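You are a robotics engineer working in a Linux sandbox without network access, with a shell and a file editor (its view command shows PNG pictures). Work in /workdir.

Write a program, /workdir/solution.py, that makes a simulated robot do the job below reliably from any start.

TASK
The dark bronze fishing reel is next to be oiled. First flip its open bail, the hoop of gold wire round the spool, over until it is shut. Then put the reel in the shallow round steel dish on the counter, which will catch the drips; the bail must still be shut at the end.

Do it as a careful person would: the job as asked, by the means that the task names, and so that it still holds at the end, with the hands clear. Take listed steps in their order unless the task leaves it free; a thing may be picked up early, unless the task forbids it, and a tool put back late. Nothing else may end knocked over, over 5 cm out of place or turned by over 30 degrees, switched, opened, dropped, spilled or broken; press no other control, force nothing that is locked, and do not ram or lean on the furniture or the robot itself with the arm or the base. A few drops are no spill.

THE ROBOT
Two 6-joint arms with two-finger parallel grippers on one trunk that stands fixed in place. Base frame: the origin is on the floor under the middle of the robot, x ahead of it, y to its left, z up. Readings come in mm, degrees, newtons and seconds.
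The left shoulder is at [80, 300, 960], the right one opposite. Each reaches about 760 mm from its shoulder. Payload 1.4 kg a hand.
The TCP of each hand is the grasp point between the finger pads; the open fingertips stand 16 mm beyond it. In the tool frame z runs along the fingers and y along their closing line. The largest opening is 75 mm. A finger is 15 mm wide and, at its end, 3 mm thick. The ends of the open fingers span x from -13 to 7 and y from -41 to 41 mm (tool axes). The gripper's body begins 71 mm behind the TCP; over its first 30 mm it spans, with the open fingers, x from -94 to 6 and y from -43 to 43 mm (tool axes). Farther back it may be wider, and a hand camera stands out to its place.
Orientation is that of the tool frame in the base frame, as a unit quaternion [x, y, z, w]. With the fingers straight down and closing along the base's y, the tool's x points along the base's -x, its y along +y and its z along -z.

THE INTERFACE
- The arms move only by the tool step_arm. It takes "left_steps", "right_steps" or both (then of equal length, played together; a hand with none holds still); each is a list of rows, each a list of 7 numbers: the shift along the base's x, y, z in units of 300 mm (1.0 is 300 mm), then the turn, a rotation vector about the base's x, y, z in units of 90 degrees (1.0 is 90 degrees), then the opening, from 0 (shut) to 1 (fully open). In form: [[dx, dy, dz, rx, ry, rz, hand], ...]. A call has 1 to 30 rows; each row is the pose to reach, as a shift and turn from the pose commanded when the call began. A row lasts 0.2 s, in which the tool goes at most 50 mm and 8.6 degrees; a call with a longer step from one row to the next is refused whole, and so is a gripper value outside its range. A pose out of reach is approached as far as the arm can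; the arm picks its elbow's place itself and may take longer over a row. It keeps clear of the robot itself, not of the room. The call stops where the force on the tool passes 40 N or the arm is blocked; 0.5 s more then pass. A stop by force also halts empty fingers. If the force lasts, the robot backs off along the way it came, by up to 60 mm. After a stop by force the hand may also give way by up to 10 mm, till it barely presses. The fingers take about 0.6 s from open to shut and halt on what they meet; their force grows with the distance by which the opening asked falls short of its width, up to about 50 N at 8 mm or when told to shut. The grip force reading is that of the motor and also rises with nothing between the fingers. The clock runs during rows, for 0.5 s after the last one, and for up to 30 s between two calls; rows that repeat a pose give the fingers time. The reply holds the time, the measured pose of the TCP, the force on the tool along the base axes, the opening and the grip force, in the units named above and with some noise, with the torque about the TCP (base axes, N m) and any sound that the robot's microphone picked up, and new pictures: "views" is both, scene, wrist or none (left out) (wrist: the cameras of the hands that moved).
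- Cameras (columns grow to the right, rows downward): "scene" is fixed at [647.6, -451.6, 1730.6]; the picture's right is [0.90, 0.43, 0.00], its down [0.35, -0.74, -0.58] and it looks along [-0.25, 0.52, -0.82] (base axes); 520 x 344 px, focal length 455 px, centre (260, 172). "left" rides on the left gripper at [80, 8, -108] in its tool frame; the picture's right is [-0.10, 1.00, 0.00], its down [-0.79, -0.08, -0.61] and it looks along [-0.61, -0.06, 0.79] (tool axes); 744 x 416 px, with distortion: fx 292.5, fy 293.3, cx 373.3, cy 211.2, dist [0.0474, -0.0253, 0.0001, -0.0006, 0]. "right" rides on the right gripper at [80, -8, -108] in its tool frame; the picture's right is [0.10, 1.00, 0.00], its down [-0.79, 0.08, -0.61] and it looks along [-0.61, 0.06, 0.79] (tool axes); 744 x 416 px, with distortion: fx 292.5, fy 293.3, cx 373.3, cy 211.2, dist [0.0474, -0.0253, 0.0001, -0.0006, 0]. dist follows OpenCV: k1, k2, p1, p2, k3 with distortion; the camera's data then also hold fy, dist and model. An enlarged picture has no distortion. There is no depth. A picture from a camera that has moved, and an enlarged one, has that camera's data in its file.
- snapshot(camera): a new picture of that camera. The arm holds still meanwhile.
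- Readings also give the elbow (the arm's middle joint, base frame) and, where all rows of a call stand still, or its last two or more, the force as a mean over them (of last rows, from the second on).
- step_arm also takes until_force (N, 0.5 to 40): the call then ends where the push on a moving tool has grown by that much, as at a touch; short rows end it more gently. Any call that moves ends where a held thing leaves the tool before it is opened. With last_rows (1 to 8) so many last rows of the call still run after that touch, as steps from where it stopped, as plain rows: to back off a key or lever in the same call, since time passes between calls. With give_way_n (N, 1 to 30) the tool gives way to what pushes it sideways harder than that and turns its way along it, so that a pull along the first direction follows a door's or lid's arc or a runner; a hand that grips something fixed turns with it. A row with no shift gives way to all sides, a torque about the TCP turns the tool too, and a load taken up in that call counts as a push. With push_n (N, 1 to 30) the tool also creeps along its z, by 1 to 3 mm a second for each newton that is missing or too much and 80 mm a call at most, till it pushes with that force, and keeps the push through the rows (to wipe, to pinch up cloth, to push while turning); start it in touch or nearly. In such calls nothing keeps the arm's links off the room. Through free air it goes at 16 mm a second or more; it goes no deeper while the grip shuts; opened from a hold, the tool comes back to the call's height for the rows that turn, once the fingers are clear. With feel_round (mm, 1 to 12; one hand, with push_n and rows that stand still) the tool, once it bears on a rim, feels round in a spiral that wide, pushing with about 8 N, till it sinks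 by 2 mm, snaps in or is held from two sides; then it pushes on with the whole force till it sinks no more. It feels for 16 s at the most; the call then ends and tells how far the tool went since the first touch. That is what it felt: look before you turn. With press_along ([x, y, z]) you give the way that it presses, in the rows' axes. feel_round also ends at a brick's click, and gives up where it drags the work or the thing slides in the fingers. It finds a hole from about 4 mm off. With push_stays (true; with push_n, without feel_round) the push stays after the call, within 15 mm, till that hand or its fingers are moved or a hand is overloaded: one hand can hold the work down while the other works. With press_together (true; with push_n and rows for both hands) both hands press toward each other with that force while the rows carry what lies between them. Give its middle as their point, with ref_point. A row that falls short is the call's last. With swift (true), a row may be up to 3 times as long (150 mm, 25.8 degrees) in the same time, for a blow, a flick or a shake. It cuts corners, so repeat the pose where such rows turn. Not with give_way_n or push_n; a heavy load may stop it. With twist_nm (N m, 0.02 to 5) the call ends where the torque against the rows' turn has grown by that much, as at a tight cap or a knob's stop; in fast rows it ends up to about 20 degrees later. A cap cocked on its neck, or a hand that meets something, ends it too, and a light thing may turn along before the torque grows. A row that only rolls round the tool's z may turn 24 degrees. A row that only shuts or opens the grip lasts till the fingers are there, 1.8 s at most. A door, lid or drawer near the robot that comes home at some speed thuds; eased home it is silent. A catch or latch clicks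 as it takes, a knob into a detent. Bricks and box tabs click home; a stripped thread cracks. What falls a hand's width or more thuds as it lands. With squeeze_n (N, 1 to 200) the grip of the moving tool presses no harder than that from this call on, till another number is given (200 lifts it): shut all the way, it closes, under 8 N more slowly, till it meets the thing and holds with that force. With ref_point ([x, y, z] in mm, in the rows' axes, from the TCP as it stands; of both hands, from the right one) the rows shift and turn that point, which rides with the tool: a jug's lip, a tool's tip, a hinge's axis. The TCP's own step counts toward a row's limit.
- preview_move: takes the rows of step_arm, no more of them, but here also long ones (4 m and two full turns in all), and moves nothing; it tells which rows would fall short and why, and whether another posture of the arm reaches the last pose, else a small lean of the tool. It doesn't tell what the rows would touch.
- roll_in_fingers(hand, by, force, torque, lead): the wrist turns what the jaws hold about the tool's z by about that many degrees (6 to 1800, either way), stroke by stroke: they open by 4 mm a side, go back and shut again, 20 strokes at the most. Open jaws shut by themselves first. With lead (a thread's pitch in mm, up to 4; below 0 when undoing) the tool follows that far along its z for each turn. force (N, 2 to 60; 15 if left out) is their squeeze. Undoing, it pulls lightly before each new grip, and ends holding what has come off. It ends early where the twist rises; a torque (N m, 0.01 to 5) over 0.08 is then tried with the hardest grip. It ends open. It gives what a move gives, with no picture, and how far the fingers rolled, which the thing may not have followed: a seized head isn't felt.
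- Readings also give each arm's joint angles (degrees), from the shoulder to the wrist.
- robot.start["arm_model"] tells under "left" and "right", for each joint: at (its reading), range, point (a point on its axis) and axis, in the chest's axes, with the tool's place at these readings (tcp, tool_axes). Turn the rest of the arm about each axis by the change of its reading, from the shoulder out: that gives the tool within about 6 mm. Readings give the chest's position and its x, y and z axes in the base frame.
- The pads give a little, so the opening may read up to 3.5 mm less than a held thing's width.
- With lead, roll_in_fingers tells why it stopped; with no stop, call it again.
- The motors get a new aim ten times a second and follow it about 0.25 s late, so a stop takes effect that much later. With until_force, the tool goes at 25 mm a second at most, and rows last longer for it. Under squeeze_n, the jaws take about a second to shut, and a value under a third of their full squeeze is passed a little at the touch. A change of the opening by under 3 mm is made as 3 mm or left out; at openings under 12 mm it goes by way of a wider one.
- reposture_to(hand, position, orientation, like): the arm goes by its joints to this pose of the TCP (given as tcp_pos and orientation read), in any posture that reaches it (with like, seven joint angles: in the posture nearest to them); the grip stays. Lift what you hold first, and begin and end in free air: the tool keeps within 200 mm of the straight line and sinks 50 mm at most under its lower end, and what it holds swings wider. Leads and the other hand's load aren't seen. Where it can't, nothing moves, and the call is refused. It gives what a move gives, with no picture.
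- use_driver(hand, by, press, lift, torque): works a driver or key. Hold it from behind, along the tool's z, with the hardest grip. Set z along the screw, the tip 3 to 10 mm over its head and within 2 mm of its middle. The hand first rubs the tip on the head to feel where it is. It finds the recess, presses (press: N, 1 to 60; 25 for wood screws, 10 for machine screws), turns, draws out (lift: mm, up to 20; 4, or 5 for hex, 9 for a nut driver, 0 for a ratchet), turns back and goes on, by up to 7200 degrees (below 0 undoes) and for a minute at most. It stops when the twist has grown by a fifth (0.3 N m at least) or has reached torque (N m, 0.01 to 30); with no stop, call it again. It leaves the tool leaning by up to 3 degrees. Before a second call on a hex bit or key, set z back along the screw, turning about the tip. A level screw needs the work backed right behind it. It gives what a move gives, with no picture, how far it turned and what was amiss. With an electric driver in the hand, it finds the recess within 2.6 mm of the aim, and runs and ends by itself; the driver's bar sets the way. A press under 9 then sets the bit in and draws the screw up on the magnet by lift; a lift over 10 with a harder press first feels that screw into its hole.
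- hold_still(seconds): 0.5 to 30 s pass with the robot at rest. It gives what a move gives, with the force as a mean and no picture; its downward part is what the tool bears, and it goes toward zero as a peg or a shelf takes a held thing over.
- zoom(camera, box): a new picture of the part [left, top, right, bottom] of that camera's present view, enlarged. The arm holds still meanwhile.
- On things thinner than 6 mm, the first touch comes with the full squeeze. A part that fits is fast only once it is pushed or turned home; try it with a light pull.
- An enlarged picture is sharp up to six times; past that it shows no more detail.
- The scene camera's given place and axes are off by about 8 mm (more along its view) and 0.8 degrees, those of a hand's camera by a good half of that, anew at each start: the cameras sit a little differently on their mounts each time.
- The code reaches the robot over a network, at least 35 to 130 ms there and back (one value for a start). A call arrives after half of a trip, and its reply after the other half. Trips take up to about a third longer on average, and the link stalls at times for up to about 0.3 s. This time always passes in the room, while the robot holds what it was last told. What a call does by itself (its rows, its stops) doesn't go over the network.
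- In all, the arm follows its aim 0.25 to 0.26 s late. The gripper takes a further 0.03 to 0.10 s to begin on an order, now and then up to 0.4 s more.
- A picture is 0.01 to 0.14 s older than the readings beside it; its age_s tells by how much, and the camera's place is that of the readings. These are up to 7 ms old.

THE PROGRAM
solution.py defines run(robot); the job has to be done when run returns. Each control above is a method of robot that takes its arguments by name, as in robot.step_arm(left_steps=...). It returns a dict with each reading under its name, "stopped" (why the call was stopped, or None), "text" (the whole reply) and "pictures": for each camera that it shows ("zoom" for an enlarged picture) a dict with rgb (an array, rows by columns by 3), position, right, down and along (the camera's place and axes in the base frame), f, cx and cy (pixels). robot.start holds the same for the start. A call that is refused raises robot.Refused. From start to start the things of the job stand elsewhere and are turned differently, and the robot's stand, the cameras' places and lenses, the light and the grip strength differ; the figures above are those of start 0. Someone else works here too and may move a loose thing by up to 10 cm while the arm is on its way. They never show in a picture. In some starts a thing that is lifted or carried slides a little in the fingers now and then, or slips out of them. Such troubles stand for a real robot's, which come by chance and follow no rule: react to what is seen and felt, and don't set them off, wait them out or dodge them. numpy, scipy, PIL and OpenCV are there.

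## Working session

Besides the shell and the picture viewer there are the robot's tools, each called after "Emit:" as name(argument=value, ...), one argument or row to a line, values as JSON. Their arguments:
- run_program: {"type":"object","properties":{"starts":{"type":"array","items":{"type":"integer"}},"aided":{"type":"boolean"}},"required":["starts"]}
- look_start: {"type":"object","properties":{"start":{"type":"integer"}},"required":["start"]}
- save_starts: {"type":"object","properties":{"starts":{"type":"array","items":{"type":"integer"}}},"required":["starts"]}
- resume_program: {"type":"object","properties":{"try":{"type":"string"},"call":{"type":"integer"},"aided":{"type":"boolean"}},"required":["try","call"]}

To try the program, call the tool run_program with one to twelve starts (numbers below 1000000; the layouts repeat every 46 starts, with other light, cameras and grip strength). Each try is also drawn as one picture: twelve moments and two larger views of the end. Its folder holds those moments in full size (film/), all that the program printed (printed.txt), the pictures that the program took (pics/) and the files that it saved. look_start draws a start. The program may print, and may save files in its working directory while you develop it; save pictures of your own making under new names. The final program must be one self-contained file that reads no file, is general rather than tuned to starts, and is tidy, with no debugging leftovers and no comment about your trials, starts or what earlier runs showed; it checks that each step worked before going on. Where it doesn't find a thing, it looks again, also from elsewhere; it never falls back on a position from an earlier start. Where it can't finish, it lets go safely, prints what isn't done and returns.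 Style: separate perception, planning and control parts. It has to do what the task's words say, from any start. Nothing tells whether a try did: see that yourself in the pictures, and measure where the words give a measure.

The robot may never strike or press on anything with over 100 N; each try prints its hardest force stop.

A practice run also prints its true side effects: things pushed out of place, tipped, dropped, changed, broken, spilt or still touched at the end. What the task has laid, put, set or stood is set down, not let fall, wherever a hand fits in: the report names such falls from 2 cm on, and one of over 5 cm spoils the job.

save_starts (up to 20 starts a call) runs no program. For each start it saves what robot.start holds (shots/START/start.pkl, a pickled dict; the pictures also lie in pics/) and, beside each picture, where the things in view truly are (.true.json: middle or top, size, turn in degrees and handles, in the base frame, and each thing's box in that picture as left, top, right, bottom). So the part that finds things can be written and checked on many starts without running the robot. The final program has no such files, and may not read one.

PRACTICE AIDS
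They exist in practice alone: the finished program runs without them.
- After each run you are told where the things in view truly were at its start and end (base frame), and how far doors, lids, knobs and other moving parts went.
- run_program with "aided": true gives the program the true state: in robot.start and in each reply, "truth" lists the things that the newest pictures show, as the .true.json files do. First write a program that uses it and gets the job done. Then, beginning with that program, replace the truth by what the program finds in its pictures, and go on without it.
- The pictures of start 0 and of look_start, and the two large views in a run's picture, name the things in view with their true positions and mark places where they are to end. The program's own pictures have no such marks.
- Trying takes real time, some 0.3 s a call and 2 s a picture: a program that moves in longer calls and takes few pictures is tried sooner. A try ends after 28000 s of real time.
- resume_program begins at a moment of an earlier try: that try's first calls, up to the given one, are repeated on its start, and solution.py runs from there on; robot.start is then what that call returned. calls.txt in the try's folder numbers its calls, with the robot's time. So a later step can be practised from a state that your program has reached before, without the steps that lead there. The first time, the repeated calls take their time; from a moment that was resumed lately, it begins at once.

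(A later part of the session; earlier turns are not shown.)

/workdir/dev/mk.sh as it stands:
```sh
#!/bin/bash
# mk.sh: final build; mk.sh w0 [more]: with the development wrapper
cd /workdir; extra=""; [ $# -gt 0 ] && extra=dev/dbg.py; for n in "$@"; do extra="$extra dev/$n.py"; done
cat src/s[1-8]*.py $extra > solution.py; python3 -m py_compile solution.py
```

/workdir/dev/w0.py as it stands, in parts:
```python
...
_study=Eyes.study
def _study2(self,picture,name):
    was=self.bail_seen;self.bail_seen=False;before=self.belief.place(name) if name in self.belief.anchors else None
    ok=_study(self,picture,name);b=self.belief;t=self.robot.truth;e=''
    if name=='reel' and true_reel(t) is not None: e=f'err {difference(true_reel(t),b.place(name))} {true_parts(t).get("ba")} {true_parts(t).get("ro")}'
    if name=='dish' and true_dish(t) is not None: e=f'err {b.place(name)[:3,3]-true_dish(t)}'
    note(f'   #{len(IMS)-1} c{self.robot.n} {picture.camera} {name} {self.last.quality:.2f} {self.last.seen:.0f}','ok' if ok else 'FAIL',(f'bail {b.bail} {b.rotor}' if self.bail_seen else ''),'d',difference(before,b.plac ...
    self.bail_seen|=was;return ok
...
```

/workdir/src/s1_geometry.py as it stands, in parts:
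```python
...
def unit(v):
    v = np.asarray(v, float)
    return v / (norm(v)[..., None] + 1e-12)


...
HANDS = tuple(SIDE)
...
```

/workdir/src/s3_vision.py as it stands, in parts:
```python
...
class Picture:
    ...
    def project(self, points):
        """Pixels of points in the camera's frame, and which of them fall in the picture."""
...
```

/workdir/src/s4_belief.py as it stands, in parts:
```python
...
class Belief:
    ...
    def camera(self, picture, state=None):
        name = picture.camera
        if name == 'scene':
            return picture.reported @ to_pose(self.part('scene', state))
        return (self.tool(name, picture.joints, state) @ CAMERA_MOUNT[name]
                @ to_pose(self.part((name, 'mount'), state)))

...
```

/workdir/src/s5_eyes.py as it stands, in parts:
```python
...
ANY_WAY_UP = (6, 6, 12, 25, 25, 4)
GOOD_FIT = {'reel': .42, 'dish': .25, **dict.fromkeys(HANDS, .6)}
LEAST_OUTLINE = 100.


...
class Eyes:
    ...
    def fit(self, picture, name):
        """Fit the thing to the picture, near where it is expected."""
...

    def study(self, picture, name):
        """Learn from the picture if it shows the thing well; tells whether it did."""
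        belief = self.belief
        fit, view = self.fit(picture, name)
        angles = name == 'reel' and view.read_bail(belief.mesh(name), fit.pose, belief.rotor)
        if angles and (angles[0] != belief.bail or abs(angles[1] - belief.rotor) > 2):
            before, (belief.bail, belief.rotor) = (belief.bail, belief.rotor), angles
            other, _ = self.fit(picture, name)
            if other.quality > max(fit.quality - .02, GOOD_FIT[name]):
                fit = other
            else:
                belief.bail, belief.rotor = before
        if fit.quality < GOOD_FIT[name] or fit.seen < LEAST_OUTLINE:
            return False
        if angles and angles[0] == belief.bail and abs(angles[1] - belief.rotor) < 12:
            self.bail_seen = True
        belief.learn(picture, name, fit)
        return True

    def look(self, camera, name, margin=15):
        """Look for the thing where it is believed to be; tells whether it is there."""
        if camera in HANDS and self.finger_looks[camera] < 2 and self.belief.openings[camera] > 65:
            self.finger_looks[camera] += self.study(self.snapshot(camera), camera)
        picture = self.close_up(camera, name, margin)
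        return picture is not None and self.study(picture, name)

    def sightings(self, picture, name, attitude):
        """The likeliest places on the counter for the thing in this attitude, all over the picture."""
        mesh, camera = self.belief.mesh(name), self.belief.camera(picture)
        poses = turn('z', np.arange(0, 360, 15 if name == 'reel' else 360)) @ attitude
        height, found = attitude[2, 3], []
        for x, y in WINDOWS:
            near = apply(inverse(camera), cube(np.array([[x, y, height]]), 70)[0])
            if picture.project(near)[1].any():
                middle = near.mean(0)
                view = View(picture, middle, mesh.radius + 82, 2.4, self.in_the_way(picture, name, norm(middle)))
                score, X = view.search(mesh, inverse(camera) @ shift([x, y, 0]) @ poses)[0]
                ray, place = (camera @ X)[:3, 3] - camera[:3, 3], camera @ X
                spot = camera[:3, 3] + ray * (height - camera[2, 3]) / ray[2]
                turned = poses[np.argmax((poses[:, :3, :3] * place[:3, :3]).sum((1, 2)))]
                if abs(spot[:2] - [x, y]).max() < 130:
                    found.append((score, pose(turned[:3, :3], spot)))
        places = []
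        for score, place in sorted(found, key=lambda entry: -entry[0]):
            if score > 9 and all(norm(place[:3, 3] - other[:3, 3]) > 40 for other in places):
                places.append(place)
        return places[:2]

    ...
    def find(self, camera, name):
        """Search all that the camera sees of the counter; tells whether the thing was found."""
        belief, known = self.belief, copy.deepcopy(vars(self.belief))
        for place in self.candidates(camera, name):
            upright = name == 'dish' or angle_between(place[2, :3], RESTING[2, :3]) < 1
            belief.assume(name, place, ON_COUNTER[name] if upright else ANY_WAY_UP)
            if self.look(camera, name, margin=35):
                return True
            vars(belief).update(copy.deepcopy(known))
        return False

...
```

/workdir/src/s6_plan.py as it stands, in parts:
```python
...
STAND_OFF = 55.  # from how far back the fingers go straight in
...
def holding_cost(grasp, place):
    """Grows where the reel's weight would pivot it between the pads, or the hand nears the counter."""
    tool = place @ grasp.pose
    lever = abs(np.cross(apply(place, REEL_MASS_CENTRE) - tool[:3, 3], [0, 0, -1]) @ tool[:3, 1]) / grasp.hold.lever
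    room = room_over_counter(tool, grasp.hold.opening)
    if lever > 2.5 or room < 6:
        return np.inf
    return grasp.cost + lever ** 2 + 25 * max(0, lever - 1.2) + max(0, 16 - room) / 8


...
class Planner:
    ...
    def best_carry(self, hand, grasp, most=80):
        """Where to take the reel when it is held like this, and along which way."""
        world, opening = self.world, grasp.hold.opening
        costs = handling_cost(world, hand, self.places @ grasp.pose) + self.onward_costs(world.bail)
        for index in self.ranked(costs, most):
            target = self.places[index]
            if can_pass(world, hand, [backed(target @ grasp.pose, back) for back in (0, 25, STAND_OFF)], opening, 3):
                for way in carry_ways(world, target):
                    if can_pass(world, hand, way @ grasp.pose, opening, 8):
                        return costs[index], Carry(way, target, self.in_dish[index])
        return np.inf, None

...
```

```bash
cd /workdir; python3 - <<'E'
import re
def sub(f,a,b):
    s=open(f).read();assert s.count(a)==1,(f,a,s.count(a));open(f,'w').write(s.replace(a,b))
f='src/s5_eyes.py'
sub(f,"""GOOD_FIT = {'reel': .42, 'dish': .25, **dict.fromkeys(HANDS, .6)}
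LEAST_OUTLINE = 100.
""","""# The share of a thing's outline that must lie on edges, and the length of it that must show.
GOOD_FIT = {'reel': (.42, 100), 'dish': (.25, 100), **dict.fromkeys(HANDS, (.6, 100))}
GOOD_FIND = {'reel': (.46, 350), 'dish': (.39, 250)}
""")
sub(f,"""    def study(self, picture, name):
        \"\"\"Learn from the picture if it shows the thing well; tells whether it did.\"\"\"
        belief = self.belief
""","""    def study(self, picture, name, demands=GOOD_FIT):
        \"\"\"Learn from the picture if it shows the thing well; tells whether it did.\"\"\"
        belief, (least_quality, least_seen) = self.belief, demands[name]
""")
sub(f,"max(fit.quality - .02, GOOD_FIT[name])","max(fit.quality - .02, least_quality)")
sub(f,"fit.quality < GOOD_FIT[name] or fit.seen < LEAST_OUTLINE","fit.quality < least_quality or fit.seen < least_seen")
sub(f,"def look(self, camera, name, margin=15):","def look(self, camera, name, margin=15, demands=GOOD_FIT):")
sub(f,"picture is not None and self.study(picture, name)","picture is not None and self.study(picture, name, demands)")
sub(f,"if picture.project(near)[1].any():","if picture.project(near)[1].any() and unit(camera[:3, 3] - [x, y, height])[2] > .35:")
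sub(f,"if score > 9 and all(","if score > (9 if name == 'reel' else 6) and all(")
sub(f,"return places[:2]","return places[:3]")
sub(f,"self.look(camera, name, margin=35)","self.look(camera, name, margin=35, demands=GOOD_FIND)")
f='src/s6_plan.py'
sub(f,"max(0, 16 - room) / 8","(max(0, 16 - room) / 5) ** 2")
sub(f,"for back in (0, 25, STAND_OFF)], opening, 3):","for back in (0, 25, STAND_OFF)], opening, 1):")
f='dev/w0.py'
sub(f,"def _study2(self,picture,name):","def _study2(self,picture,name,*a):")
sub(f,"ok=_study(self,picture,name)","ok=_study(self,picture,name,*a)")
E
dev/mk.sh w0; python3 dev/p1.py "[7,16,22,27]"
```

```text
7 577,175,32 14.9 Fl(86,14) | 14.8 Tr(179,17)->545,150,59 | 6.5 Ll(55,31)->dish 28s
16 616,13,-2 17.0 Tr(179,17)->532,-50,59 | 7.1 Fl(49,6) | 5.8 Ll(55,31)->dish 5s
22 660,107,-41 23.6 Tl(179,17)->643,50,-45 | 15.7 Sr(-97,25)->693,-300,-135 | 7.2 Fr(-50,1) | 5.4 Lr(-64,40)->dish 7s
27 684,172,-39 23.7 Tl(179,17)->626,200,-45 | 15.1 Sl(-97,25)->626,0,-105 | 7.2 Fr(-50,1) | 5.5 Lr(-64,40)->dish 6s
```

Emit:
run_program(
  starts=[98,99,100,103,106,109,111,113,114,115,116,117],
)

```text
start 98: the program ran to its end; ended at 167 s after 77 calls; force stops 0; side effects: none; picture: runs/022_start98/film.png
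truly, at the start (base frame, mm): bronze reel bail middle [470.0, 205.0, 987.0], turned to 118.0 degrees (shut 0.0, open 118.0); bronze reel middle [496.0, 137.0, 949.0], turned -24.0 degrees; parts dish middle [518.0, -303.0, 911.0], turned -107.0 degrees; bronze reel grip middle [429.0, 209.0, 917.0], turned to 1.9 degrees (shut 0.0, open 360.0); bronze reel drag knob middle [465.0, 181.0, 1002.0], turned -24.0 degrees; bronze reel spool middle [483.0, 178.0, 980.0], turned -24.0 degrees; bronze reel rotor middle [500.0, 176.0, 960.0], turned to -1.7 degrees (shut 0.0, open 360.0)
truly, at the end (base frame, mm): bronze reel bail middle [515.0, -270.0, 1003.0], turned to -0.0 degrees (shut 0.0, open 118.0); bronze reel middle [500.0, -322.0, 951.0], turned -41.0 degrees; parts dish middle [517.0, -303.0, 911.0], turned -107.0 degrees; bronze reel drag knob middle [477.0, -274.0, 1004.0], turned -41.0 degrees; bronze reel spool middle [496.0, -280.0, 982.0], turned -41.0 degrees; bronze reel rotor middle [512.0, -286.0, 963.0], turned to -3.5 degrees (shut 0.0, open 360.0); bronze reel grip middle [453.0, -236.0, 918.0], turned to 4.4 degrees (shut 0.0, open 360.0); bronze reel crank middle [497.0, -269.0, 920.0], turned to -0.7 degrees (shut 0.0, open 360.0); bronze reel anti-reverse switch middle [542.0, -272.0, 949.0], turned to -22.0 degrees (shut -22.0, open 22.0)
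truly, parts that move: bronze reel bail turns from 0 (shut) to 118 (open) degrees: 118 at the start, -0 to 118 on the way, -0 at the end; bronze reel grip turns from 0 (shut) to 360 (open) degrees: 1.9 at the start, 1.9 to 4.4 on the way, 4.4 at the end; bronze reel rotor turns from 0 (shut) to 360 (open) degrees: -1.7 at the start, -3.5 to -1.7 on the way, -3.5 at the end; bronze reel crank turns from 0 (shut) to 360 (open) degrees: -0.3 at the start, -0.7 to -0.3 on the way, -0.7 at the end; bronze reel anti-reverse switch turns from -22 (shut) to 22 (open) degrees: -22 at the start, -22 to -22 on the way, -22 at the end; medium silver reel rotor turns from 0 (shut) to 360 (open) degrees: -0 at the start, -0 to -0 on the way, -0 at the end; large silver reel bail turns from 0 (shut) to 118 (open) degrees: -0 at the start, -0 to -0 on the way, -0 at the end; medium silver reel bail turns from 0 (shut) to 118 (open) degrees: -0 at the start, -0 to -0 on the way, -0 at the end
Done: the bail is shut and the reel lies in the dish.
Fr(28,5) Lr(61,37) calls 77 t 166 cpu 58 fails 1

start 99: the program ran to its end; ended at 228 s after 117 calls; force stops 0; side effects: none; picture: runs/022_start99/film.png
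truly, at the start (base frame, mm): bronze reel bail middle [620.0, 174.0, 987.0], turned to 118.0 degrees (shut 0.0, open 118.0); bronze reel middle [556.0, 209.0, 949.0], turned -164.0 degrees; parts dish middle [434.0, -278.0, 911.0], turned 171.0 degrees; bronze reel rotor middle [579.0, 177.0, 960.0], turned to -1.8 degrees (shut 0.0, open 360.0); bronze reel spool middle [593.0, 185.0, 980.0], turned -164.0 degrees; bronze reel drag knob middle [608.0, 195.0, 1002.0], turned -164.0 degrees; bronze reel crank middle [601.0, 182.0, 917.0], turned to -0.3 degrees (shut 0.0, open 360.0); bronze reel grip middle [654.0, 197.0, 917.0], turned to 1.9 degrees (shut 0.0, open 360.0)
truly, at the end (base frame, mm): bronze reel bail middle [457.0, -268.0, 1003.0], turned to -0.0 degrees (shut 0.0, open 118.0); bronze reel middle [403.0, -263.0, 951.0], turned -121.0 degrees; parts dish middle [434.0, -278.0, 911.0], turned 171.0 degrees; bronze reel drag knob middle [448.0, -232.0, 1003.0], turned -121.0 degrees; bronze reel spool middle [444.0, -251.0, 982.0], turned -121.0 degrees; bronze reel rotor middle [441.0, -268.0, 963.0], turned to -3.4 degrees (shut 0.0, open 360.0); bronze reel anti-reverse switch middle [460.0, -296.0, 950.0], turned to -22.0 degrees (shut -22.0, open 22.0); bronze reel crank middle [455.0, -251.0, 920.0], turned to -0.7 degrees (shut 0.0, open 360.0); bronze reel grip middle [481.0, -203.0, 917.0], turned to 22.1 degrees (shut 0.0, open 360.0)
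truly, parts that move: bronze reel bail turns from 0 (shut) to 118 (open) degrees: 118 at the start, -0 to 118 on the way, -0 at the end; bronze reel rotor turns from 0 (shut) to 360 (open) degrees: -1.8 at the start, -3.5 to -1.8 on the way, -3.4 at the end; bronze reel crank turns from 0 (shut) to 360 (open) degrees: -0.3 at the start, -0.7 to -0.3 on the way, -0.7 at the end; bronze reel grip turns from 0 (shut) to 360 (open) degrees: 1.9 at the start, 1.9 to 22.1 on the way, 22.1 at the end; small silver reel rotor turns from 0 (shut) to 360 (open) degrees: -0 at the start, -0 to -0 on the way, -0 at the end; small silver reel bail turns from 0 (shut) to 118 (open) degrees: -0 at the start, -0 to -0 on the way, -0 at the end; small silver reel crank turns from 0 (shut) to 360 (open) degrees: -0 at the start, -0 to -0 on the way, -0 at the end; small silver reel grip turns from 0 (shut) to 360 (open) degrees: 0 at the start, 0 to 0 on the way, 0 at the end
Done: the bail is shut and the reel lies in the dish.
Fl(86,14) Tr(179,17) Ll(55,31) calls 117 t 228 cpu 71 fails 0

start 100: the program ran to its end; ended at 147 s after 68 calls; force stops 0; side effects: none; picture: runs/022_start100/film.png
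truly, at the start (base frame, mm): bronze reel bail middle [492.0, -33.0, 987.0], turned to 118.0 degrees (shut 0.0, open 118.0); bronze reel middle [562.0, -52.0, 949.0], turned 29.0 degrees; parts dish middle [538.0, -252.0, 911.0], turned -49.0 degrees; bronze reel anti-reverse switch middle [532.0, 6.0, 944.0], turned to -22.0 degrees (shut -22.0, open 22.0); bronze reel rotor middle [533.0, -26.0, 960.0], turned to -2.0 degrees (shut 0.0, open 360.0); bronze reel spool middle [521.0, -38.0, 980.0], turned 29.0 degrees; bronze reel drag knob middle [508.0, -51.0, 1002.0], turned 29.0 degrees; bronze reel crank middle [512.0, -36.0, 917.0], turned to -0.4 degrees (shut 0.0, open 360.0); bronze reel grip middle [464.0, -63.0, 917.0], turned to 2.7 degrees (shut 0.0, open 360.0)
truly, at the end (base frame, mm): bronze reel bail middle [508.0, -236.0, 1003.0], turned to -0.0 degrees (shut 0.0, open 118.0); bronze reel middle [547.0, -275.0, 951.0], turned 20.0 degrees; parts dish middle [538.0, -252.0, 911.0], turned -49.0 degrees; bronze reel drag knob middle [493.0, -271.0, 1004.0], turned 20.0 degrees; bronze reel spool middle [508.0, -258.0, 982.0], turned 20.0 degrees; bronze reel grip middle [449.0, -273.0, 917.0], turned to 6.4 degrees (shut 0.0, open 360.0); bronze reel rotor middle [521.0, -247.0, 963.0], turned to -3.5 degrees (shut 0.0, open 360.0); bronze reel crank middle [499.0, -252.0, 920.0], turned to -0.7 degrees (shut 0.0, open 360.0); bronze reel anti-reverse switch middle [524.0, -214.0, 950.0], turned to -22.0 degrees (shut -22.0, open 22.0)
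truly, parts that move: bronze reel bail turns from 0 (shut) to 118 (open) degrees: 118 at the start, -0 to 118 on the way, -0 at the end; bronze reel anti-reverse switch turns from -22 (shut) to 22 (open) degrees: -22 at the start, -22 to -22 on the way, -22 at the end; bronze reel rotor turns from 0 (shut) to 360 (open) degrees: -2 at the start, -3.6 to -2 on the way, -3.5 at the end; bronze reel crank turns from 0 (shut) to 360 (open) degrees: -0.4 at the start, -0.7 to -0.4 on the way, -0.7 at the end; bronze reel grip turns from 0 (shut) to 360 (open) degrees: 2.7 at the start, 2.7 to 6.8 on the way, 6.4 at the end; large silver reel bail turns from 0 (shut) to 118 (open) degrees: -0 at the start, -0 to -0 on the way, -0 at the end; medium silver reel rotor turns from 0 (shut) to 360 (open) degrees: -0 at the start, -0 to -0 on the way, -0 at the end; large silver reel rotor turns from 0 (shut) to 360 (open) degrees: 0 at the start, 0 to 0 on the way, 0 at the end
Done: the bail is shut and the reel lies in the dish.
Fr(9,18) Lr(0,50) calls 68 t 146 cpu 57 fails 0

start 103: the program ran to its end; ended at 141 s after 70 calls; force stops 0; side effects: none; picture: runs/022_start103/film.png
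truly, at the start (base frame, mm): bronze reel bail middle [526.0, 68.0, 987.0], turned to 118.0 degrees (shut 0.0, open 118.0); bronze reel middle [496.0, 2.0, 949.0], turned -69.0 degrees; parts dish middle [453.0, -157.0, 911.0], turned 43.0 degrees; bronze reel grip middle [500.0, 100.0, 917.0], turned to 1.9 degrees (shut 0.0, open 360.0); bronze reel drag knob middle [505.0, 55.0, 1002.0], turned -69.0 degrees; bronze reel spool middle [517.0, 40.0, 980.0], turned -69.0 degrees; bronze reel crank middle [520.0, 49.0, 917.0], turned to -0.3 degrees (shut 0.0, open 360.0); bronze reel rotor middle [526.0, 27.0, 960.0], turned to -1.7 degrees (shut 0.0, open 360.0)
truly, at the end (base frame, mm): bronze reel bail middle [469.0, -135.0, 1003.0], turned to -0.0 degrees (shut 0.0, open 118.0); bronze reel middle [425.0, -167.0, 951.0], turned -80.0 degrees; parts dish middle [453.0, -157.0, 911.0], turned 43.0 degrees; bronze reel drag knob middle [438.0, -114.0, 1003.0], turned -80.0 degrees; bronze reel spool middle [448.0, -131.0, 982.0], turned -80.0 degrees; bronze reel rotor middle [458.0, -145.0, 963.0], turned to -3.4 degrees (shut 0.0, open 360.0); bronze reel crank middle [456.0, -124.0, 920.0], turned to -0.6 degrees (shut 0.0, open 360.0)
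truly, parts that move: bronze reel bail turns from 0 (shut) to 118 (open) degrees: 118 at the start, -0 to 118 on the way, -0 at the end; bronze reel grip turns from 0 (shut) to 360 (open) degrees: 1.9 at the start, 1.9 to 4.4 on the way, 4.4 at the end; bronze reel crank turns from 0 (shut) to 360 (open) degrees: -0.3 at the start, -0.7 to -0.3 on the way, -0.6 at the end; bronze reel rotor turns from 0 (shut) to 360 (open) degrees: -1.7 at the start, -3.5 to -1.7 on the way, -3.4 at the end; small silver reel rotor turns from 0 (shut) to 360 (open) degrees: -0 at the start, -0 to -0 on the way, -0 at the end; small silver reel bail turns from 0 (shut) to 118 (open) degrees: -0 at the start, -0 to -0 on the way, -0 at the end; small silver reel crank turns from 0 (shut) to 360 (open) degrees: -0 at the start, -0 to -0 on the way, -0 at the end; small silver reel grip turns from 0 (shut) to 360 (open) degrees: 0 at the start, 0 to 0 on the way, 0 at the end
Done: the bail is shut and the reel lies in the dish.
Fl(-2,13) Ll(23,49) calls 70 t 140 cpu 49 fails 0

start 106: the program ran to its end; ended at 156 s after 75 calls; force stops 0; side effects: none; picture: runs/022_start106/film.png
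truly, at the start (base frame, mm): bronze reel bail middle [519.0, 61.0, 986.0], turned to 118.0 degrees (shut 0.0, open 118.0); bronze reel middle [587.0, 34.0, 949.0], turned 22.0 degrees; parts dish middle [435.0, -59.0, 911.0], turned 159.0 degrees; bronze reel grip middle [488.0, 34.0, 917.0], turned to 1.7 degrees (shut 0.0, open 360.0); bronze reel drag knob middle [533.0, 42.0, 1002.0], turned 22.0 degrees; bronze reel spool middle [548.0, 53.0, 980.0], turned 22.0 degrees; bronze reel rotor middle [560.0, 64.0, 960.0], turned to -2.7 degrees (shut 0.0, open 360.0); bronze reel crank middle [539.0, 56.0, 917.0], turned to -0.5 degrees (shut 0.0, open 360.0)
truly, at the end (base frame, mm): bronze reel bail middle [406.0, -44.0, 1003.0], turned to -0.0 degrees (shut 0.0, open 118.0); bronze reel middle [446.0, -82.0, 951.0], turned 20.0 degrees; parts dish middle [436.0, -58.0, 911.0], turned 159.0 degrees; bronze reel drag knob middle [391.0, -79.0, 1003.0], turned 20.0 degrees; bronze reel spool middle [406.0, -65.0, 982.0], turned 20.0 degrees; bronze reel grip middle [348.0, -81.0, 917.0], turned to 3.3 degrees (shut 0.0, open 360.0)
truly, parts that move: bronze reel bail turns from 0 (shut) to 118 (open) degrees: 118 at the start, -0 to 118 on the way, -0 at the end; bronze reel grip turns from 0 (shut) to 360 (open) degrees: 1.7 at the start, 1.7 to 3.3 on the way, 3.3 at the end; bronze reel rotor turns from 0 (shut) to 360 (open) degrees: -2.7 at the start, -3.4 to -2.7 on the way, -3.4 at the end; bronze reel crank turns from 0 (shut) to 360 (open) degrees: -0.5 at the start, -0.7 to -0.5 on the way, -0.7 at the end; large silver reel bail turns from 0 (shut) to 118 (open) degrees: -0 at the start, -0 to -0 on the way, -0 at the end; medium silver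 reel rotor turns from 0 (shut) to 360 (open) degrees: -0 at the start, -0 to -0 on the way, -0 at the end; medium silver reel bail turns from 0 (shut) to 118 (open) degrees: -0 at the start, -0 to -0 on the way, -0 at the end; bronze reel anti-reverse switch turns from -22 (shut) to 22 (open) degrees: -22 at the start, -22 to -22 on the way, -22 at the end
Done: the bail is shut and the reel lies in the dish.
Fr(9,18) Lr(0,50) calls 75 t 155 cpu 58 fails 0

start 109: the program ran to its end; ended at 150 s after 70 calls; force stops 0; side effects: none; picture: runs/022_start109/film.png
truly, at the start (base frame, mm): bronze reel bail middle [580.0, 78.0, 987.0], turned to 118.0 degrees (shut 0.0, open 118.0); bronze reel middle [511.0, 56.0, 949.0], turned -118.0 degrees; parts dish middle [527.0, -231.0, 911.0], turned 171.0 degrees; bronze reel drag knob middle [556.0, 84.0, 1002.0], turned -118.0 degrees; bronze reel spool middle [553.0, 66.0, 980.0], turned -118.0 degrees; bronze reel grip middle [587.0, 118.0, 917.0], turned to 1.9 degrees (shut 0.0, open 360.0); bronze reel rotor middle [549.0, 50.0, 960.0], turned to -1.8 degrees (shut 0.0, open 360.0); bronze reel crank middle [561.0, 70.0, 917.0], turned to -0.3 degrees (shut 0.0, open 360.0); bronze reel anti-reverse switch middle [568.0, 23.0, 944.0], turned to -22.0 degrees (shut -22.0, open 22.0)
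truly, at the end (base frame, mm): bronze reel bail middle [552.0, -229.0, 1003.0], turned to -0.0 degrees (shut 0.0, open 118.0); bronze reel middle [500.0, -214.0, 951.0], turned -132.0 degrees; parts dish middle [527.0, -231.0, 911.0], turned 171.0 degrees; bronze reel spool middle [542.0, -210.0, 982.0], turned -132.0 degrees; bronze reel rotor middle [537.0, -226.0, 963.0], turned to -3.4 degrees (shut 0.0, open 360.0); bronze reel drag knob middle [549.0, -191.0, 1003.0], turned -132.0 degrees; bronze reel anti-reverse switch middle [550.0, -257.0, 950.0], turned to -22.0 degrees (shut -22.0, open 22.0)
truly, parts that move: bronze reel bail turns from 0 (shut) to 118 (open) degrees: 118 at the start, -0 to 118 on the way, -0 at the end; bronze reel grip turns from 0 (shut) to 360 (open) degrees: 1.9 at the start, 1.9 to 3.4 on the way, 3.4 at the end; bronze reel rotor turns from 0 (shut) to 360 (open) degrees: -1.8 at the start, -3.5 to -1.8 on the way, -3.4 at the end; bronze reel crank turns from 0 (shut) to 360 (open) degrees: -0.3 at the start, -0.7 to -0.3 on the way, -0.7 at the end; bronze reel anti-reverse switch turns from -22 (shut) to 22 (open) degrees: -22 at the start, -22 to -22 on the way, -22 at the end; small silver reel rotor turns from 0 (shut) to 360 (open) degrees: -0 at the start, -0 to -0 on the way, -0 at the end; small silver reel crank turns from 0 (shut) to 360 (open) degrees: -0 at the start, -0 to -0 on the way, -0 at the end; small silver reel grip turns from 0 (shut) to 360 (open) degrees: 0 at the start, 0 to 0 on the way, 0 at the end
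Done: the bail is shut and the reel lies in the dish.
Fl(40,15) Ll(67,21) calls 70 t 149 cpu 54 fails 0

start 111: the program ran to its end; ended at 153 s after 68 calls; force stops 0; side effects: none; picture: runs/022_start111/film.png
truly, at the start (base frame, mm): bronze reel bail middle [566.0, 140.0, 987.0], turned to 118.0 degrees (shut 0.0, open 118.0); bronze reel middle [497.0, 165.0, 949.0], turned -156.0 degrees; parts dish middle [565.0, -41.0, 911.0], turned -41.0 degrees; bronze reel spool middle [537.0, 147.0, 980.0], turned -156.0 degrees; bronze reel rotor middle [524.0, 137.0, 960.0], turned to -2.0 degrees (shut 0.0, open 360.0); bronze reel drag knob middle [551.0, 159.0, 1002.0], turned -156.0 degrees; bronze reel crank middle [546.0, 145.0, 917.0], turned to -0.4 degrees (shut 0.0, open 360.0); bronze reel grip middle [596.0, 167.0, 917.0], turned to 1.8 degrees (shut 0.0, open 360.0)
truly, at the end (base frame, mm): bronze reel bail middle [588.0, -54.0, 1004.0], turned to -0.0 degrees (shut 0.0, open 118.0); bronze reel middle [550.0, -17.0, 951.0], turned -159.0 degrees; parts dish middle [565.0, -42.0, 911.0], turned -41.0 degrees
truly, parts that move: bronze reel bail turns from 0 (shut) to 118 (open) degrees: 118 at the start, -0 to 118 on the way, -0 at the end; bronze reel rotor turns from 0 (shut) to 360 (open) degrees: -2 at the start, -2.2 to -0 on the way, -0 at the end; bronze reel crank turns from 0 (shut) to 360 (open) degrees: -0.4 at the start, -0.4 to -0 on the way, -0 at the end; bronze reel grip turns from 0 (shut) to 360 (open) degrees: 1.8 at the start, 1.8 to 9.9 on the way, 9.7 at the end; small silver reel rotor turns from 0 (shut) to 360 (open) degrees: -0 at the start, -0 to -0 on the way, -0 at the end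; small silver reel bail turns from 0 (shut) to 118 (open) degrees: -0 at the start, -0 to -0 on the way, -0 at the end; small silver reel crank turns from 0 (shut) to 360 (open) degrees: -0 at the start, -0 to -0 on the way, -0 at the end; small silver reel grip turns from 0 (shut) to 360 (open) degrees: 0 at the start, 0 to 0 on the way, 0 at the end
Done: the bail is shut and the reel lies in the dish.
Fl(67,27) Ll(67,21) calls 68 t 152 cpu 60 fails 0

start 113: the program ran to its end; ended at 2597 s after 639 calls; force stops 0; side effects: none; picture: runs/022_start113/film.png
truly, at the start (base frame, mm): bronze reel bail middle [675.0, 175.0, 987.0], turned to 118.0 degrees (shut 0.0, open 118.0); bronze reel middle [633.0, 235.0, 949.0], turned 169.0 degrees; parts dish middle [524.0, -103.0, 911.0], turned -140.0 degrees; bronze reel anti-reverse switch middle [619.0, 171.0, 944.0], turned to -22.0 degrees (shut -22.0, open 22.0); bronze reel rotor middle [639.0, 196.0, 960.0], turned to -2.4 degrees (shut 0.0, open 360.0); bronze reel spool middle [655.0, 198.0, 980.0], turned 169.0 degrees; bronze reel drag knob middle [674.0, 199.0, 1002.0], turned 169.0 degrees; bronze reel crank middle [661.0, 190.0, 917.0], turned to -0.5 degrees (shut 0.0, open 360.0); bronze reel grip middle [715.0, 180.0, 917.0], turned to 2.1 degrees (shut 0.0, open 360.0)
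truly, at the end (base frame, mm): bronze reel bail middle [459.0, 172.0, 917.0], turned to 101.8 degrees (shut 0.0, open 118.0); bronze reel middle [471.0, 227.0, 969.0], turned -174.0 degrees; parts dish middle [524.0, -103.0, 911.0], turned -140.0 degrees; bronze reel rotor middle [475.0, 219.0, 930.0], turned to 80.9 degrees (shut 0.0, open 360.0); bronze reel anti-reverse switch middle [470.0, 246.0, 906.0], turned to -22.0 degrees (shut -22.0, open 22.0); bronze reel crank middle [517.0, 244.0, 926.0], turned to 15.6 degrees (shut 0.0, open 360.0); bronze reel spool middle [478.0, 194.0, 929.0], turned -174.0 degrees; bronze reel drag knob middle [481.0, 165.0, 928.0], turned -174.0 degrees; bronze reel grip middle [563.0, 219.0, 910.0], turned to 4249.5 degrees (shut 0.0, open 360.0)
truly, parts that move: bronze reel bail turns from 0 (shut) to 118 (open) degrees: 118 at the start, 101.3 to 118 on the way, 101.8 at the end; bronze reel anti-reverse switch turns from -22 (shut) to 22 (open) degrees: -22 at the start, -22 to -22 on the way, -22 at the end; bronze reel rotor turns from 0 (shut) to 360 (open) degrees: -2.4 at the start, -3.2 to 81 on the way, 80.9 at the end; bronze reel crank turns from 0 (shut) to 360 (open) degrees: -0.5 at the start, -0.6 to 15.6 on the way, 15.6 at the end; bronze reel grip turns from 0 (shut) to 360 (open) degrees: 2.1 at the start, -997.6 to 4249.5 on the way, 4249.5 at the end; medium silver reel rotor turns from 0 (shut) to 360 (open) degrees: -0 at the start, -0 to -0 on the way, -0 at the end; medium silver reel bail turns from 0 (shut) to 118 (open) degrees: -0 at the start, -0 to -0 on the way, -0 at the end; large silver reel bail turns from 0 (shut) to 118 (open) degrees: -0 at the start, -0 to -0 on the way, -0 at the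 end
Setback: no place was found to which the reel can be carried
Setback: the left arm stopped short: stopped in row 3 (left hand): the held thing left the tool; the commanded pose is now the measured one
Setback: the reel is not to be seen
Setback: the reel is not to be seen
Setback: the reel is not to be seen
Setback: the reel is not to be seen
Setback: the reel is not to be seen
Setback: the reel is not to be seen
Setback: the reel is not to be seen
Setback: the reel is not to be seen
Setback: the reel is not to be seen
Setback: the reel is not to be seen
Setback: the reel is not to be seen
Setback: the reel is not to be seen
Setback: the reel is not to be seen
Not done: shutting the bail and putting the reel in the dish
Tl(179,17) calls 639 t 2597 cpu 2215 fails 370

start 114: the program ran to its end; ended at 327 s after 130 calls; force stops 0; side effects: none; picture: runs/022_start114/film.png
truly, at the start (base frame, mm): bronze reel bail middle [671.0, 65.0, 987.0], turned to 118.0 degrees (shut 0.0, open 118.0); bronze reel middle [685.0, 136.0, 949.0], turned 123.0 degrees; parts dish middle [637.0, -170.0, 911.0], turned -90.0 degrees; bronze reel rotor middle [661.0, 105.0, 960.0], turned to -1.9 degrees (shut 0.0, open 360.0); bronze reel crank middle [673.0, 85.0, 917.0], turned to -0.4 degrees (shut 0.0, open 360.0); bronze reel spool middle [674.0, 95.0, 980.0], turned 123.0 degrees; bronze reel drag knob middle [688.0, 82.0, 1002.0], turned 123.0 degrees; bronze reel grip middle [703.0, 39.0, 917.0], turned to 2.0 degrees (shut 0.0, open 360.0)
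truly, at the end (base frame, mm): bronze reel bail middle [633.0, 231.0, 1003.0], turned to 118.0 degrees (shut 0.0, open 118.0); bronze reel middle [662.0, 286.0, 949.0], turned 121.0 degrees; parts dish middle [637.0, -170.0, 911.0], turned -90.0 degrees
truly, parts that move: bronze reel bail turns from 0 (shut) to 118 (open) degrees: 118 at the start, 115.5 to 118 on the way, 118 at the end; bronze reel rotor turns from 0 (shut) to 360 (open) degrees: -1.9 at the start, -3 to 58.9 on the way, 56.3 at the end; bronze reel crank turns from 0 (shut) to 360 (open) degrees: -0.4 at the start, -0.6 to 11.3 on the way, 10.8 at the end; bronze reel grip turns from 0 (shut) to 360 (open) degrees: 2 at the start, 1.6 to 112 on the way, 110.8 at the end; bronze reel anti-reverse switch turns from -22 (shut) to 22 (open) degrees: -22 at the start, -22 to -22 on the way, -22 at the end; small silver reel rotor turns from 0 (shut) to 360 (open) degrees: -0 at the start, -0 to -0 on the way, -0 at the end; small silver reel bail turns from 0 (shut) to 118 (open) degrees: -0 at the start, -0 to -0 on the way, -0 at the end; small silver reel crank turns from 0 (shut) to 360 (open) degrees: -0 at the start, -0 to -0 on the way, -0 at the end
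Setback: no place was found to which the reel can be carried
Setback: no place was found to which the reel can be carried
Setback: neither hand gets at the reel
Setback: neither hand gets at the reel
Setback: neither hand gets at the reel
Setback: neither hand gets at the reel
Setback: neither hand gets at the reel
Setback: neither hand gets at the reel
Setback: neither hand gets at the reel
Setback: neither hand gets at the reel
Setback: neither hand gets at the reel
Setback: neither hand gets at the reel
Setback: neither hand gets at the reel
Not done: shutting the bail and putting the reel in the dish
Tl(179,17) Sl(-97,25) Sl(-135,30) calls 130 t 292 cpu 219 fails 2

start 115: the program ran to its end; ended at 212 s after 110 calls; force stops 0; side effects: none; picture: runs/022_start115/film.png
truly, at the start (base frame, mm): bronze reel bail middle [812.0, 107.0, 987.0], turned to 118.0 degrees (shut 0.0, open 118.0); bronze reel middle [742.0, 126.0, 949.0], turned -150.0 degrees; parts dish middle [538.0, -22.0, 911.0], turned -125.0 degrees; bronze reel rotor middle [771.0, 100.0, 960.0], turned to -1.1 degrees (shut 0.0, open 360.0); bronze reel spool middle [783.0, 112.0, 980.0], turned -150.0 degrees
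truly, at the end (base frame, mm): bronze reel bail middle [561.0, -10.0, 1004.0], turned to -0.0 degrees (shut 0.0, open 118.0); bronze reel middle [508.0, -16.0, 949.0], turned -112.0 degrees; parts dish middle [538.0, -22.0, 911.0], turned -125.0 degrees
truly, parts that move: bronze reel bail turns from 0 (shut) to 118 (open) degrees: 118 at the start, -0 to 118 on the way, -0 at the end; bronze reel rotor turns from 0 (shut) to 360 (open) degrees: -1.1 at the start, -3.5 to -1.1 on the way, -3.5 at the end; small silver reel rotor turns from 0 (shut) to 360 (open) degrees: -0 at the start, -0 to -0 on the way, -0 at the end; medium silver reel rotor turns from 0 (shut) to 360 (open) degrees: -0 at the start, -0 to -0 on the way, -0 at the end; medium silver reel bail turns from 0 (shut) to 118 (open) degrees: -0 at the start, -0 to -0 on the way, -0 at the end; bronze reel anti-reverse switch turns from -22 (shut) to 22 (open) degrees: -22 at the start, -22 to -22 on the way, -22 at the end; bronze reel crank turns from 0 (shut) to 360 (open) degrees: -0.2 at the start, -0.7 to -0.2 on the way, -0.7 at the end; bronze reel grip turns from 0 (shut) to 360 (open) degrees: 3.7 at the start, 3.7 to 10.7 on the way, 8 at the end
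Done: the bail is shut and the reel lies in the dish.
Tl(132,15) Fl(49,6) Ll(61,37) calls 110 t 211 cpu 70 fails 0

start 116: the program ran to its end; ended at 198 s after 98 calls; force stops 0; side effects: none; picture: runs/022_start116/film.png
truly, at the start (base frame, mm): bronze reel bail middle [581.0, 207.0, 987.0], turned to 118.0 degrees (shut 0.0, open 118.0); bronze reel middle [513.0, 232.0, 949.0], turned -156.0 degrees; parts dish middle [460.0, -247.0, 911.0], turned 173.0 degrees; bronze reel rotor middle [540.0, 204.0, 960.0], turned to -1.7 degrees (shut 0.0, open 360.0); bronze reel spool middle [553.0, 214.0, 980.0], turned -156.0 degrees; bronze reel drag knob middle [567.0, 226.0, 1002.0], turned -156.0 degrees; bronze reel crank middle [562.0, 212.0, 917.0], turned to -0.3 degrees (shut 0.0, open 360.0); bronze reel grip middle [612.0, 234.0, 917.0], turned to 1.9 degrees (shut 0.0, open 360.0)
truly, at the end (base frame, mm): bronze reel bail middle [485.0, -254.0, 1003.0], turned to -0.0 degrees (shut 0.0, open 118.0); bronze reel middle [440.0, -223.0, 951.0], turned -150.0 degrees; parts dish middle [460.0, -247.0, 911.0], turned 173.0 degrees; bronze reel spool middle [482.0, -233.0, 982.0], turned -150.0 degrees; bronze reel drag knob middle [494.0, -217.0, 1003.0], turned -150.0 degrees; bronze reel rotor middle [472.0, -246.0, 963.0], turned to -2.8 degrees (shut 0.0, open 360.0); bronze reel crank middle [491.0, -238.0, 920.0], turned to -0.5 degrees (shut 0.0, open 360.0)
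truly, parts that move: bronze reel bail turns from 0 (shut) to 118 (open) degrees: 118 at the start, -0 to 118 on the way, -0 at the end; bronze reel rotor turns from 0 (shut) to 360 (open) degrees: -1.7 at the start, -2.8 to -1.7 on the way, -2.8 at the end; bronze reel crank turns from 0 (shut) to 360 (open) degrees: -0.3 at the start, -0.5 to -0.3 on the way, -0.5 at the end; bronze reel grip turns from 0 (shut) to 360 (open) degrees: 1.9 at the start, 1.9 to 42.3 on the way, 42.3 at the end; small silver reel rotor turns from 0 (shut) to 360 (open) degrees: -0 at the start, -0 to -0 on the way, -0 at the end; small silver reel bail turns from 0 (shut) to 118 (open) degrees: -0 at the start, -0 to -0 on the way, -0 at the end; small silver reel crank turns from 0 (shut) to 360 (open) degrees: -0 at the start, -0 to -0 on the way, -0 at the end; small silver reel grip turns from 0 (shut) to 360 (open) degrees: 0 at the start, 0 to 0 on the way, 0 at the end
Done: the bail is shut and the reel lies in the dish.
Fl(74,14) Fl(74,14) Ll(67,21) calls 98 t 198 cpu 65 fails 0

start 117: the program ran to its end; ended at 236 s after 118 calls; force stops 0; side effects: none; picture: runs/022_start117/film.png
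truly, at the start (base frame, mm): bronze reel bail middle [682.0, 167.0, 986.0], turned to 118.0 degrees (shut 0.0, open 118.0); bronze reel middle [610.0, 175.0, 949.0], turned -143.0 degrees; parts dish middle [593.0, -136.0, 911.0], turned -37.0 degrees; bronze reel rotor middle [642.0, 154.0, 960.0], turned to -2.8 degrees (shut 0.0, open 360.0); bronze reel spool middle [652.0, 167.0, 980.0], turned -143.0 degrees; bronze reel drag knob middle [663.0, 182.0, 1002.0], turned -143.0 degrees
truly, at the end (base frame, mm): bronze reel bail middle [614.0, -119.0, 1003.0], turned to -0.0 degrees (shut 0.0, open 118.0); bronze reel middle [561.0, -132.0, 951.0], turned -101.0 degrees; parts dish middle [593.0, -137.0, 911.0], turned -37.0 degrees
truly, parts that move: bronze reel bail turns from 0 (shut) to 118 (open) degrees: 118 at the start, -0 to 118 on the way, -0 at the end; bronze reel rotor turns from 0 (shut) to 360 (open) degrees: -2.8 at the start, -3.5 to -2.8 on the way, -3.4 at the end; small silver reel rotor turns from 0 (shut) to 360 (open) degrees: -0 at the start, -0 to -0 on the way, -0 at the end; bronze reel crank turns from 0 (shut) to 360 (open) degrees: -0.5 at the start, -0.7 to -0.5 on the way, -0.7 at the end; bronze reel grip turns from 0 (shut) to 360 (open) degrees: 1.9 at the start, 1.9 to 14.3 on the way, 14.3 at the end; small silver reel bail turns from 0 (shut) to 118 (open) degrees: -0 at the start, -0 to -0 on the way, -0 at the end; bronze reel anti-reverse switch turns from -22 (shut) to 22 (open) degrees: -22 at the start, -22 to -22 on the way, -22 at the end; small silver reel crank turns from 0 (shut) to 360 (open) degrees: -0 at the start, -0 to -0 on the way, -0 at the end
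Done: the bail is shut and the reel lies in the dish.
Fl(71,11) Tr(147,17) Ll(55,31) calls 118 t 235 cpu 72 fails 0
```

```bash
cd /workdir; head -60 runs/022_start113/notes.txt | cut -c1-170
```

```text
c0 t0 survey 
c6 t10 find scene reel
   #0 c8 scene reel 0.66 983 ok bail 118 0 d [  0.3   0.1   4.7   0.1 -16.9   0. ] 
c8 t10 find scene dish
   #1 c10 scene dish 0.59 711 ok  d [ 0.1  0.   0.   2.3 -2.3  0.1] 
c11 t10 choose_step 
c11 t10 inspect left reel
   #2 c14 left left 0.68 254 ok  d  
   #4 c15 left reel 0.60 907 ok bail 118 0 d [  0.    0.1   0.3 -12.6  -0.2   0.1] 
c15 t56 pick_up Tl(179,17)
   #5 c19 left reel 0.61 934 ok  d [-0.2  0.3  0.1 -1.  -0.4 -0. ] 
c28 t76 deliver 
   #6 c30 left reel 0.52 802 ok  d [ 1.5  3.6  4.   2.   2.4 -2.3] 
   #7 c34 left reel 0.13 795 FAIL  d [0. 0. 0. 0. 0. 0.] 
   #9 c35 scene reel 0.43 802 ok bail 118 5 d [ 15.9   4.7   4.8  12.9 -13.7 -13.5] 
c35 t88 put_down 
SETBACK no place was found to which the reel can be carried
c37 t109 back_out 
STOP 39 stopped in row 3 (left hand): the held thing left the tool; the commanded pose is now the measured one
SETBACK the left arm stopped short: stopped in row 3 (left hand): the held thing left the tool; the commanded pose is now the measured one
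c39 t112 back_out 
c41 t115 survey 
   #10 c47 scene reel 0.24 808 FAIL  d [0. 0. 0. 0. 0. 0.] 
c47 t123 find scene reel
   #12 c48 scene reel 0.24 998 FAIL  d [0. 0. 0. 0. 0. 0.] 
   #13 c50 scene reel 0.16 1094 FAIL  d [0. 0. 0. 0. 0. 0.] 
   #14 c51 scene reel 0.29 940 FAIL  d [0. 0. 0. 0. 0. 0.] 
   #15 c52 scene reel 0.20 922 FAIL  d [ 0. -0.  0.  0.  0.  0.] 
   #16 c53 scene reel 0.16 1142 FAIL  d [0. 0. 0. 0. 0. 0.] 
   #17 c56 left left 0.87 244 ok  d  
   #18 c57 left reel 0.08 632 FAIL  d [0. 0. 0. 0. 0. 0.] 
c57 t181 find left reel
   #19 c58 left reel 0.07 1071 FAIL  d [0. 0. 0. 0. 0. 0.] 
   #20 c60 left reel 0.14 1018 FAIL  d [0. 0. 0. 0. 0. 0.] 
   #21 c61 left reel 0.16 1266 FAIL  d [0. 0. 0. 0. 0. 0.] 
   #22 c62 left reel 0.25 969 FAIL  d [ 0.  0. -0.  0.  0.  0.] 
   #23 c63 left reel 0.11 843 FAIL  d [-0. -0. -0.  0.  0.  0.] 
   #24 c64 left reel 0.12 974 FAIL  d [0. 0. 0. 0. 0. 0.] 
   #25 c65 left reel 0.19 1183 FAIL  d [0. 0. 0. 0. 0. 0.] 
   #26 c68 left reel 0.10 631 FAIL  d [0. 0. 0. 0. 0. 0.] 
c68 t228 find left reel
   #27 c69 left reel 0.14 844 FAIL  d [0. 0. 0. 0. 0. 0.] 
   #28 c71 left reel 0.14 1194 FAIL  d [0. 0. 0. 0. 0. 0.] 
   #29 c72 left reel 0.14 698 FAIL  d [-0.  0. -0.  0.  0.  0.] 
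   #30 c77 right right 0.80 248 ok  d  
   #31 c78 right reel 0.24 872 FAIL  d [0. 0. 0. 0. 0. 0.] 
c78 t266 find right reel
   #32 c79 right right 0.80 244 ok  d  
   #33 c80 right reel 0.23 937 FAIL  d [0. 0. 0. 0. 0. 0.] 
   #34 c82 right reel 0.23 1154 FAIL  d [0. 0. 0. 0. 0. 0.] 
   #35 c83 right reel 0.17 876 FAIL  d [0. 0. 0. 0. 0. 0.] 
   #36 c84 right reel 0.23 811 FAIL  d [0. 0. 0. 0. 0. 0.] 
   #38 c87 right reel 0.25 779 FAIL  d [0. 0. 0. 0. 0. 0.] 
c87 t307 find right reel
   #39 c88 right reel 0.22 881 FAIL  d [0. 0. 0. 0. 0. 0.] 
   #41 c90 right reel 0.30 1090 FAIL  d [0. 0. 0. 0. 0. 0.] 
   #42 c91 right reel 0.25 886 FAIL  d [ 0.  0. -0.  0.  0.  0.] 
   #43 c92 right reel 0.22 832 FAIL  d [0. 0. 0. 0. 0. 0.] 
SETBACK the reel is not to be seen
c94 t340 survey 
```

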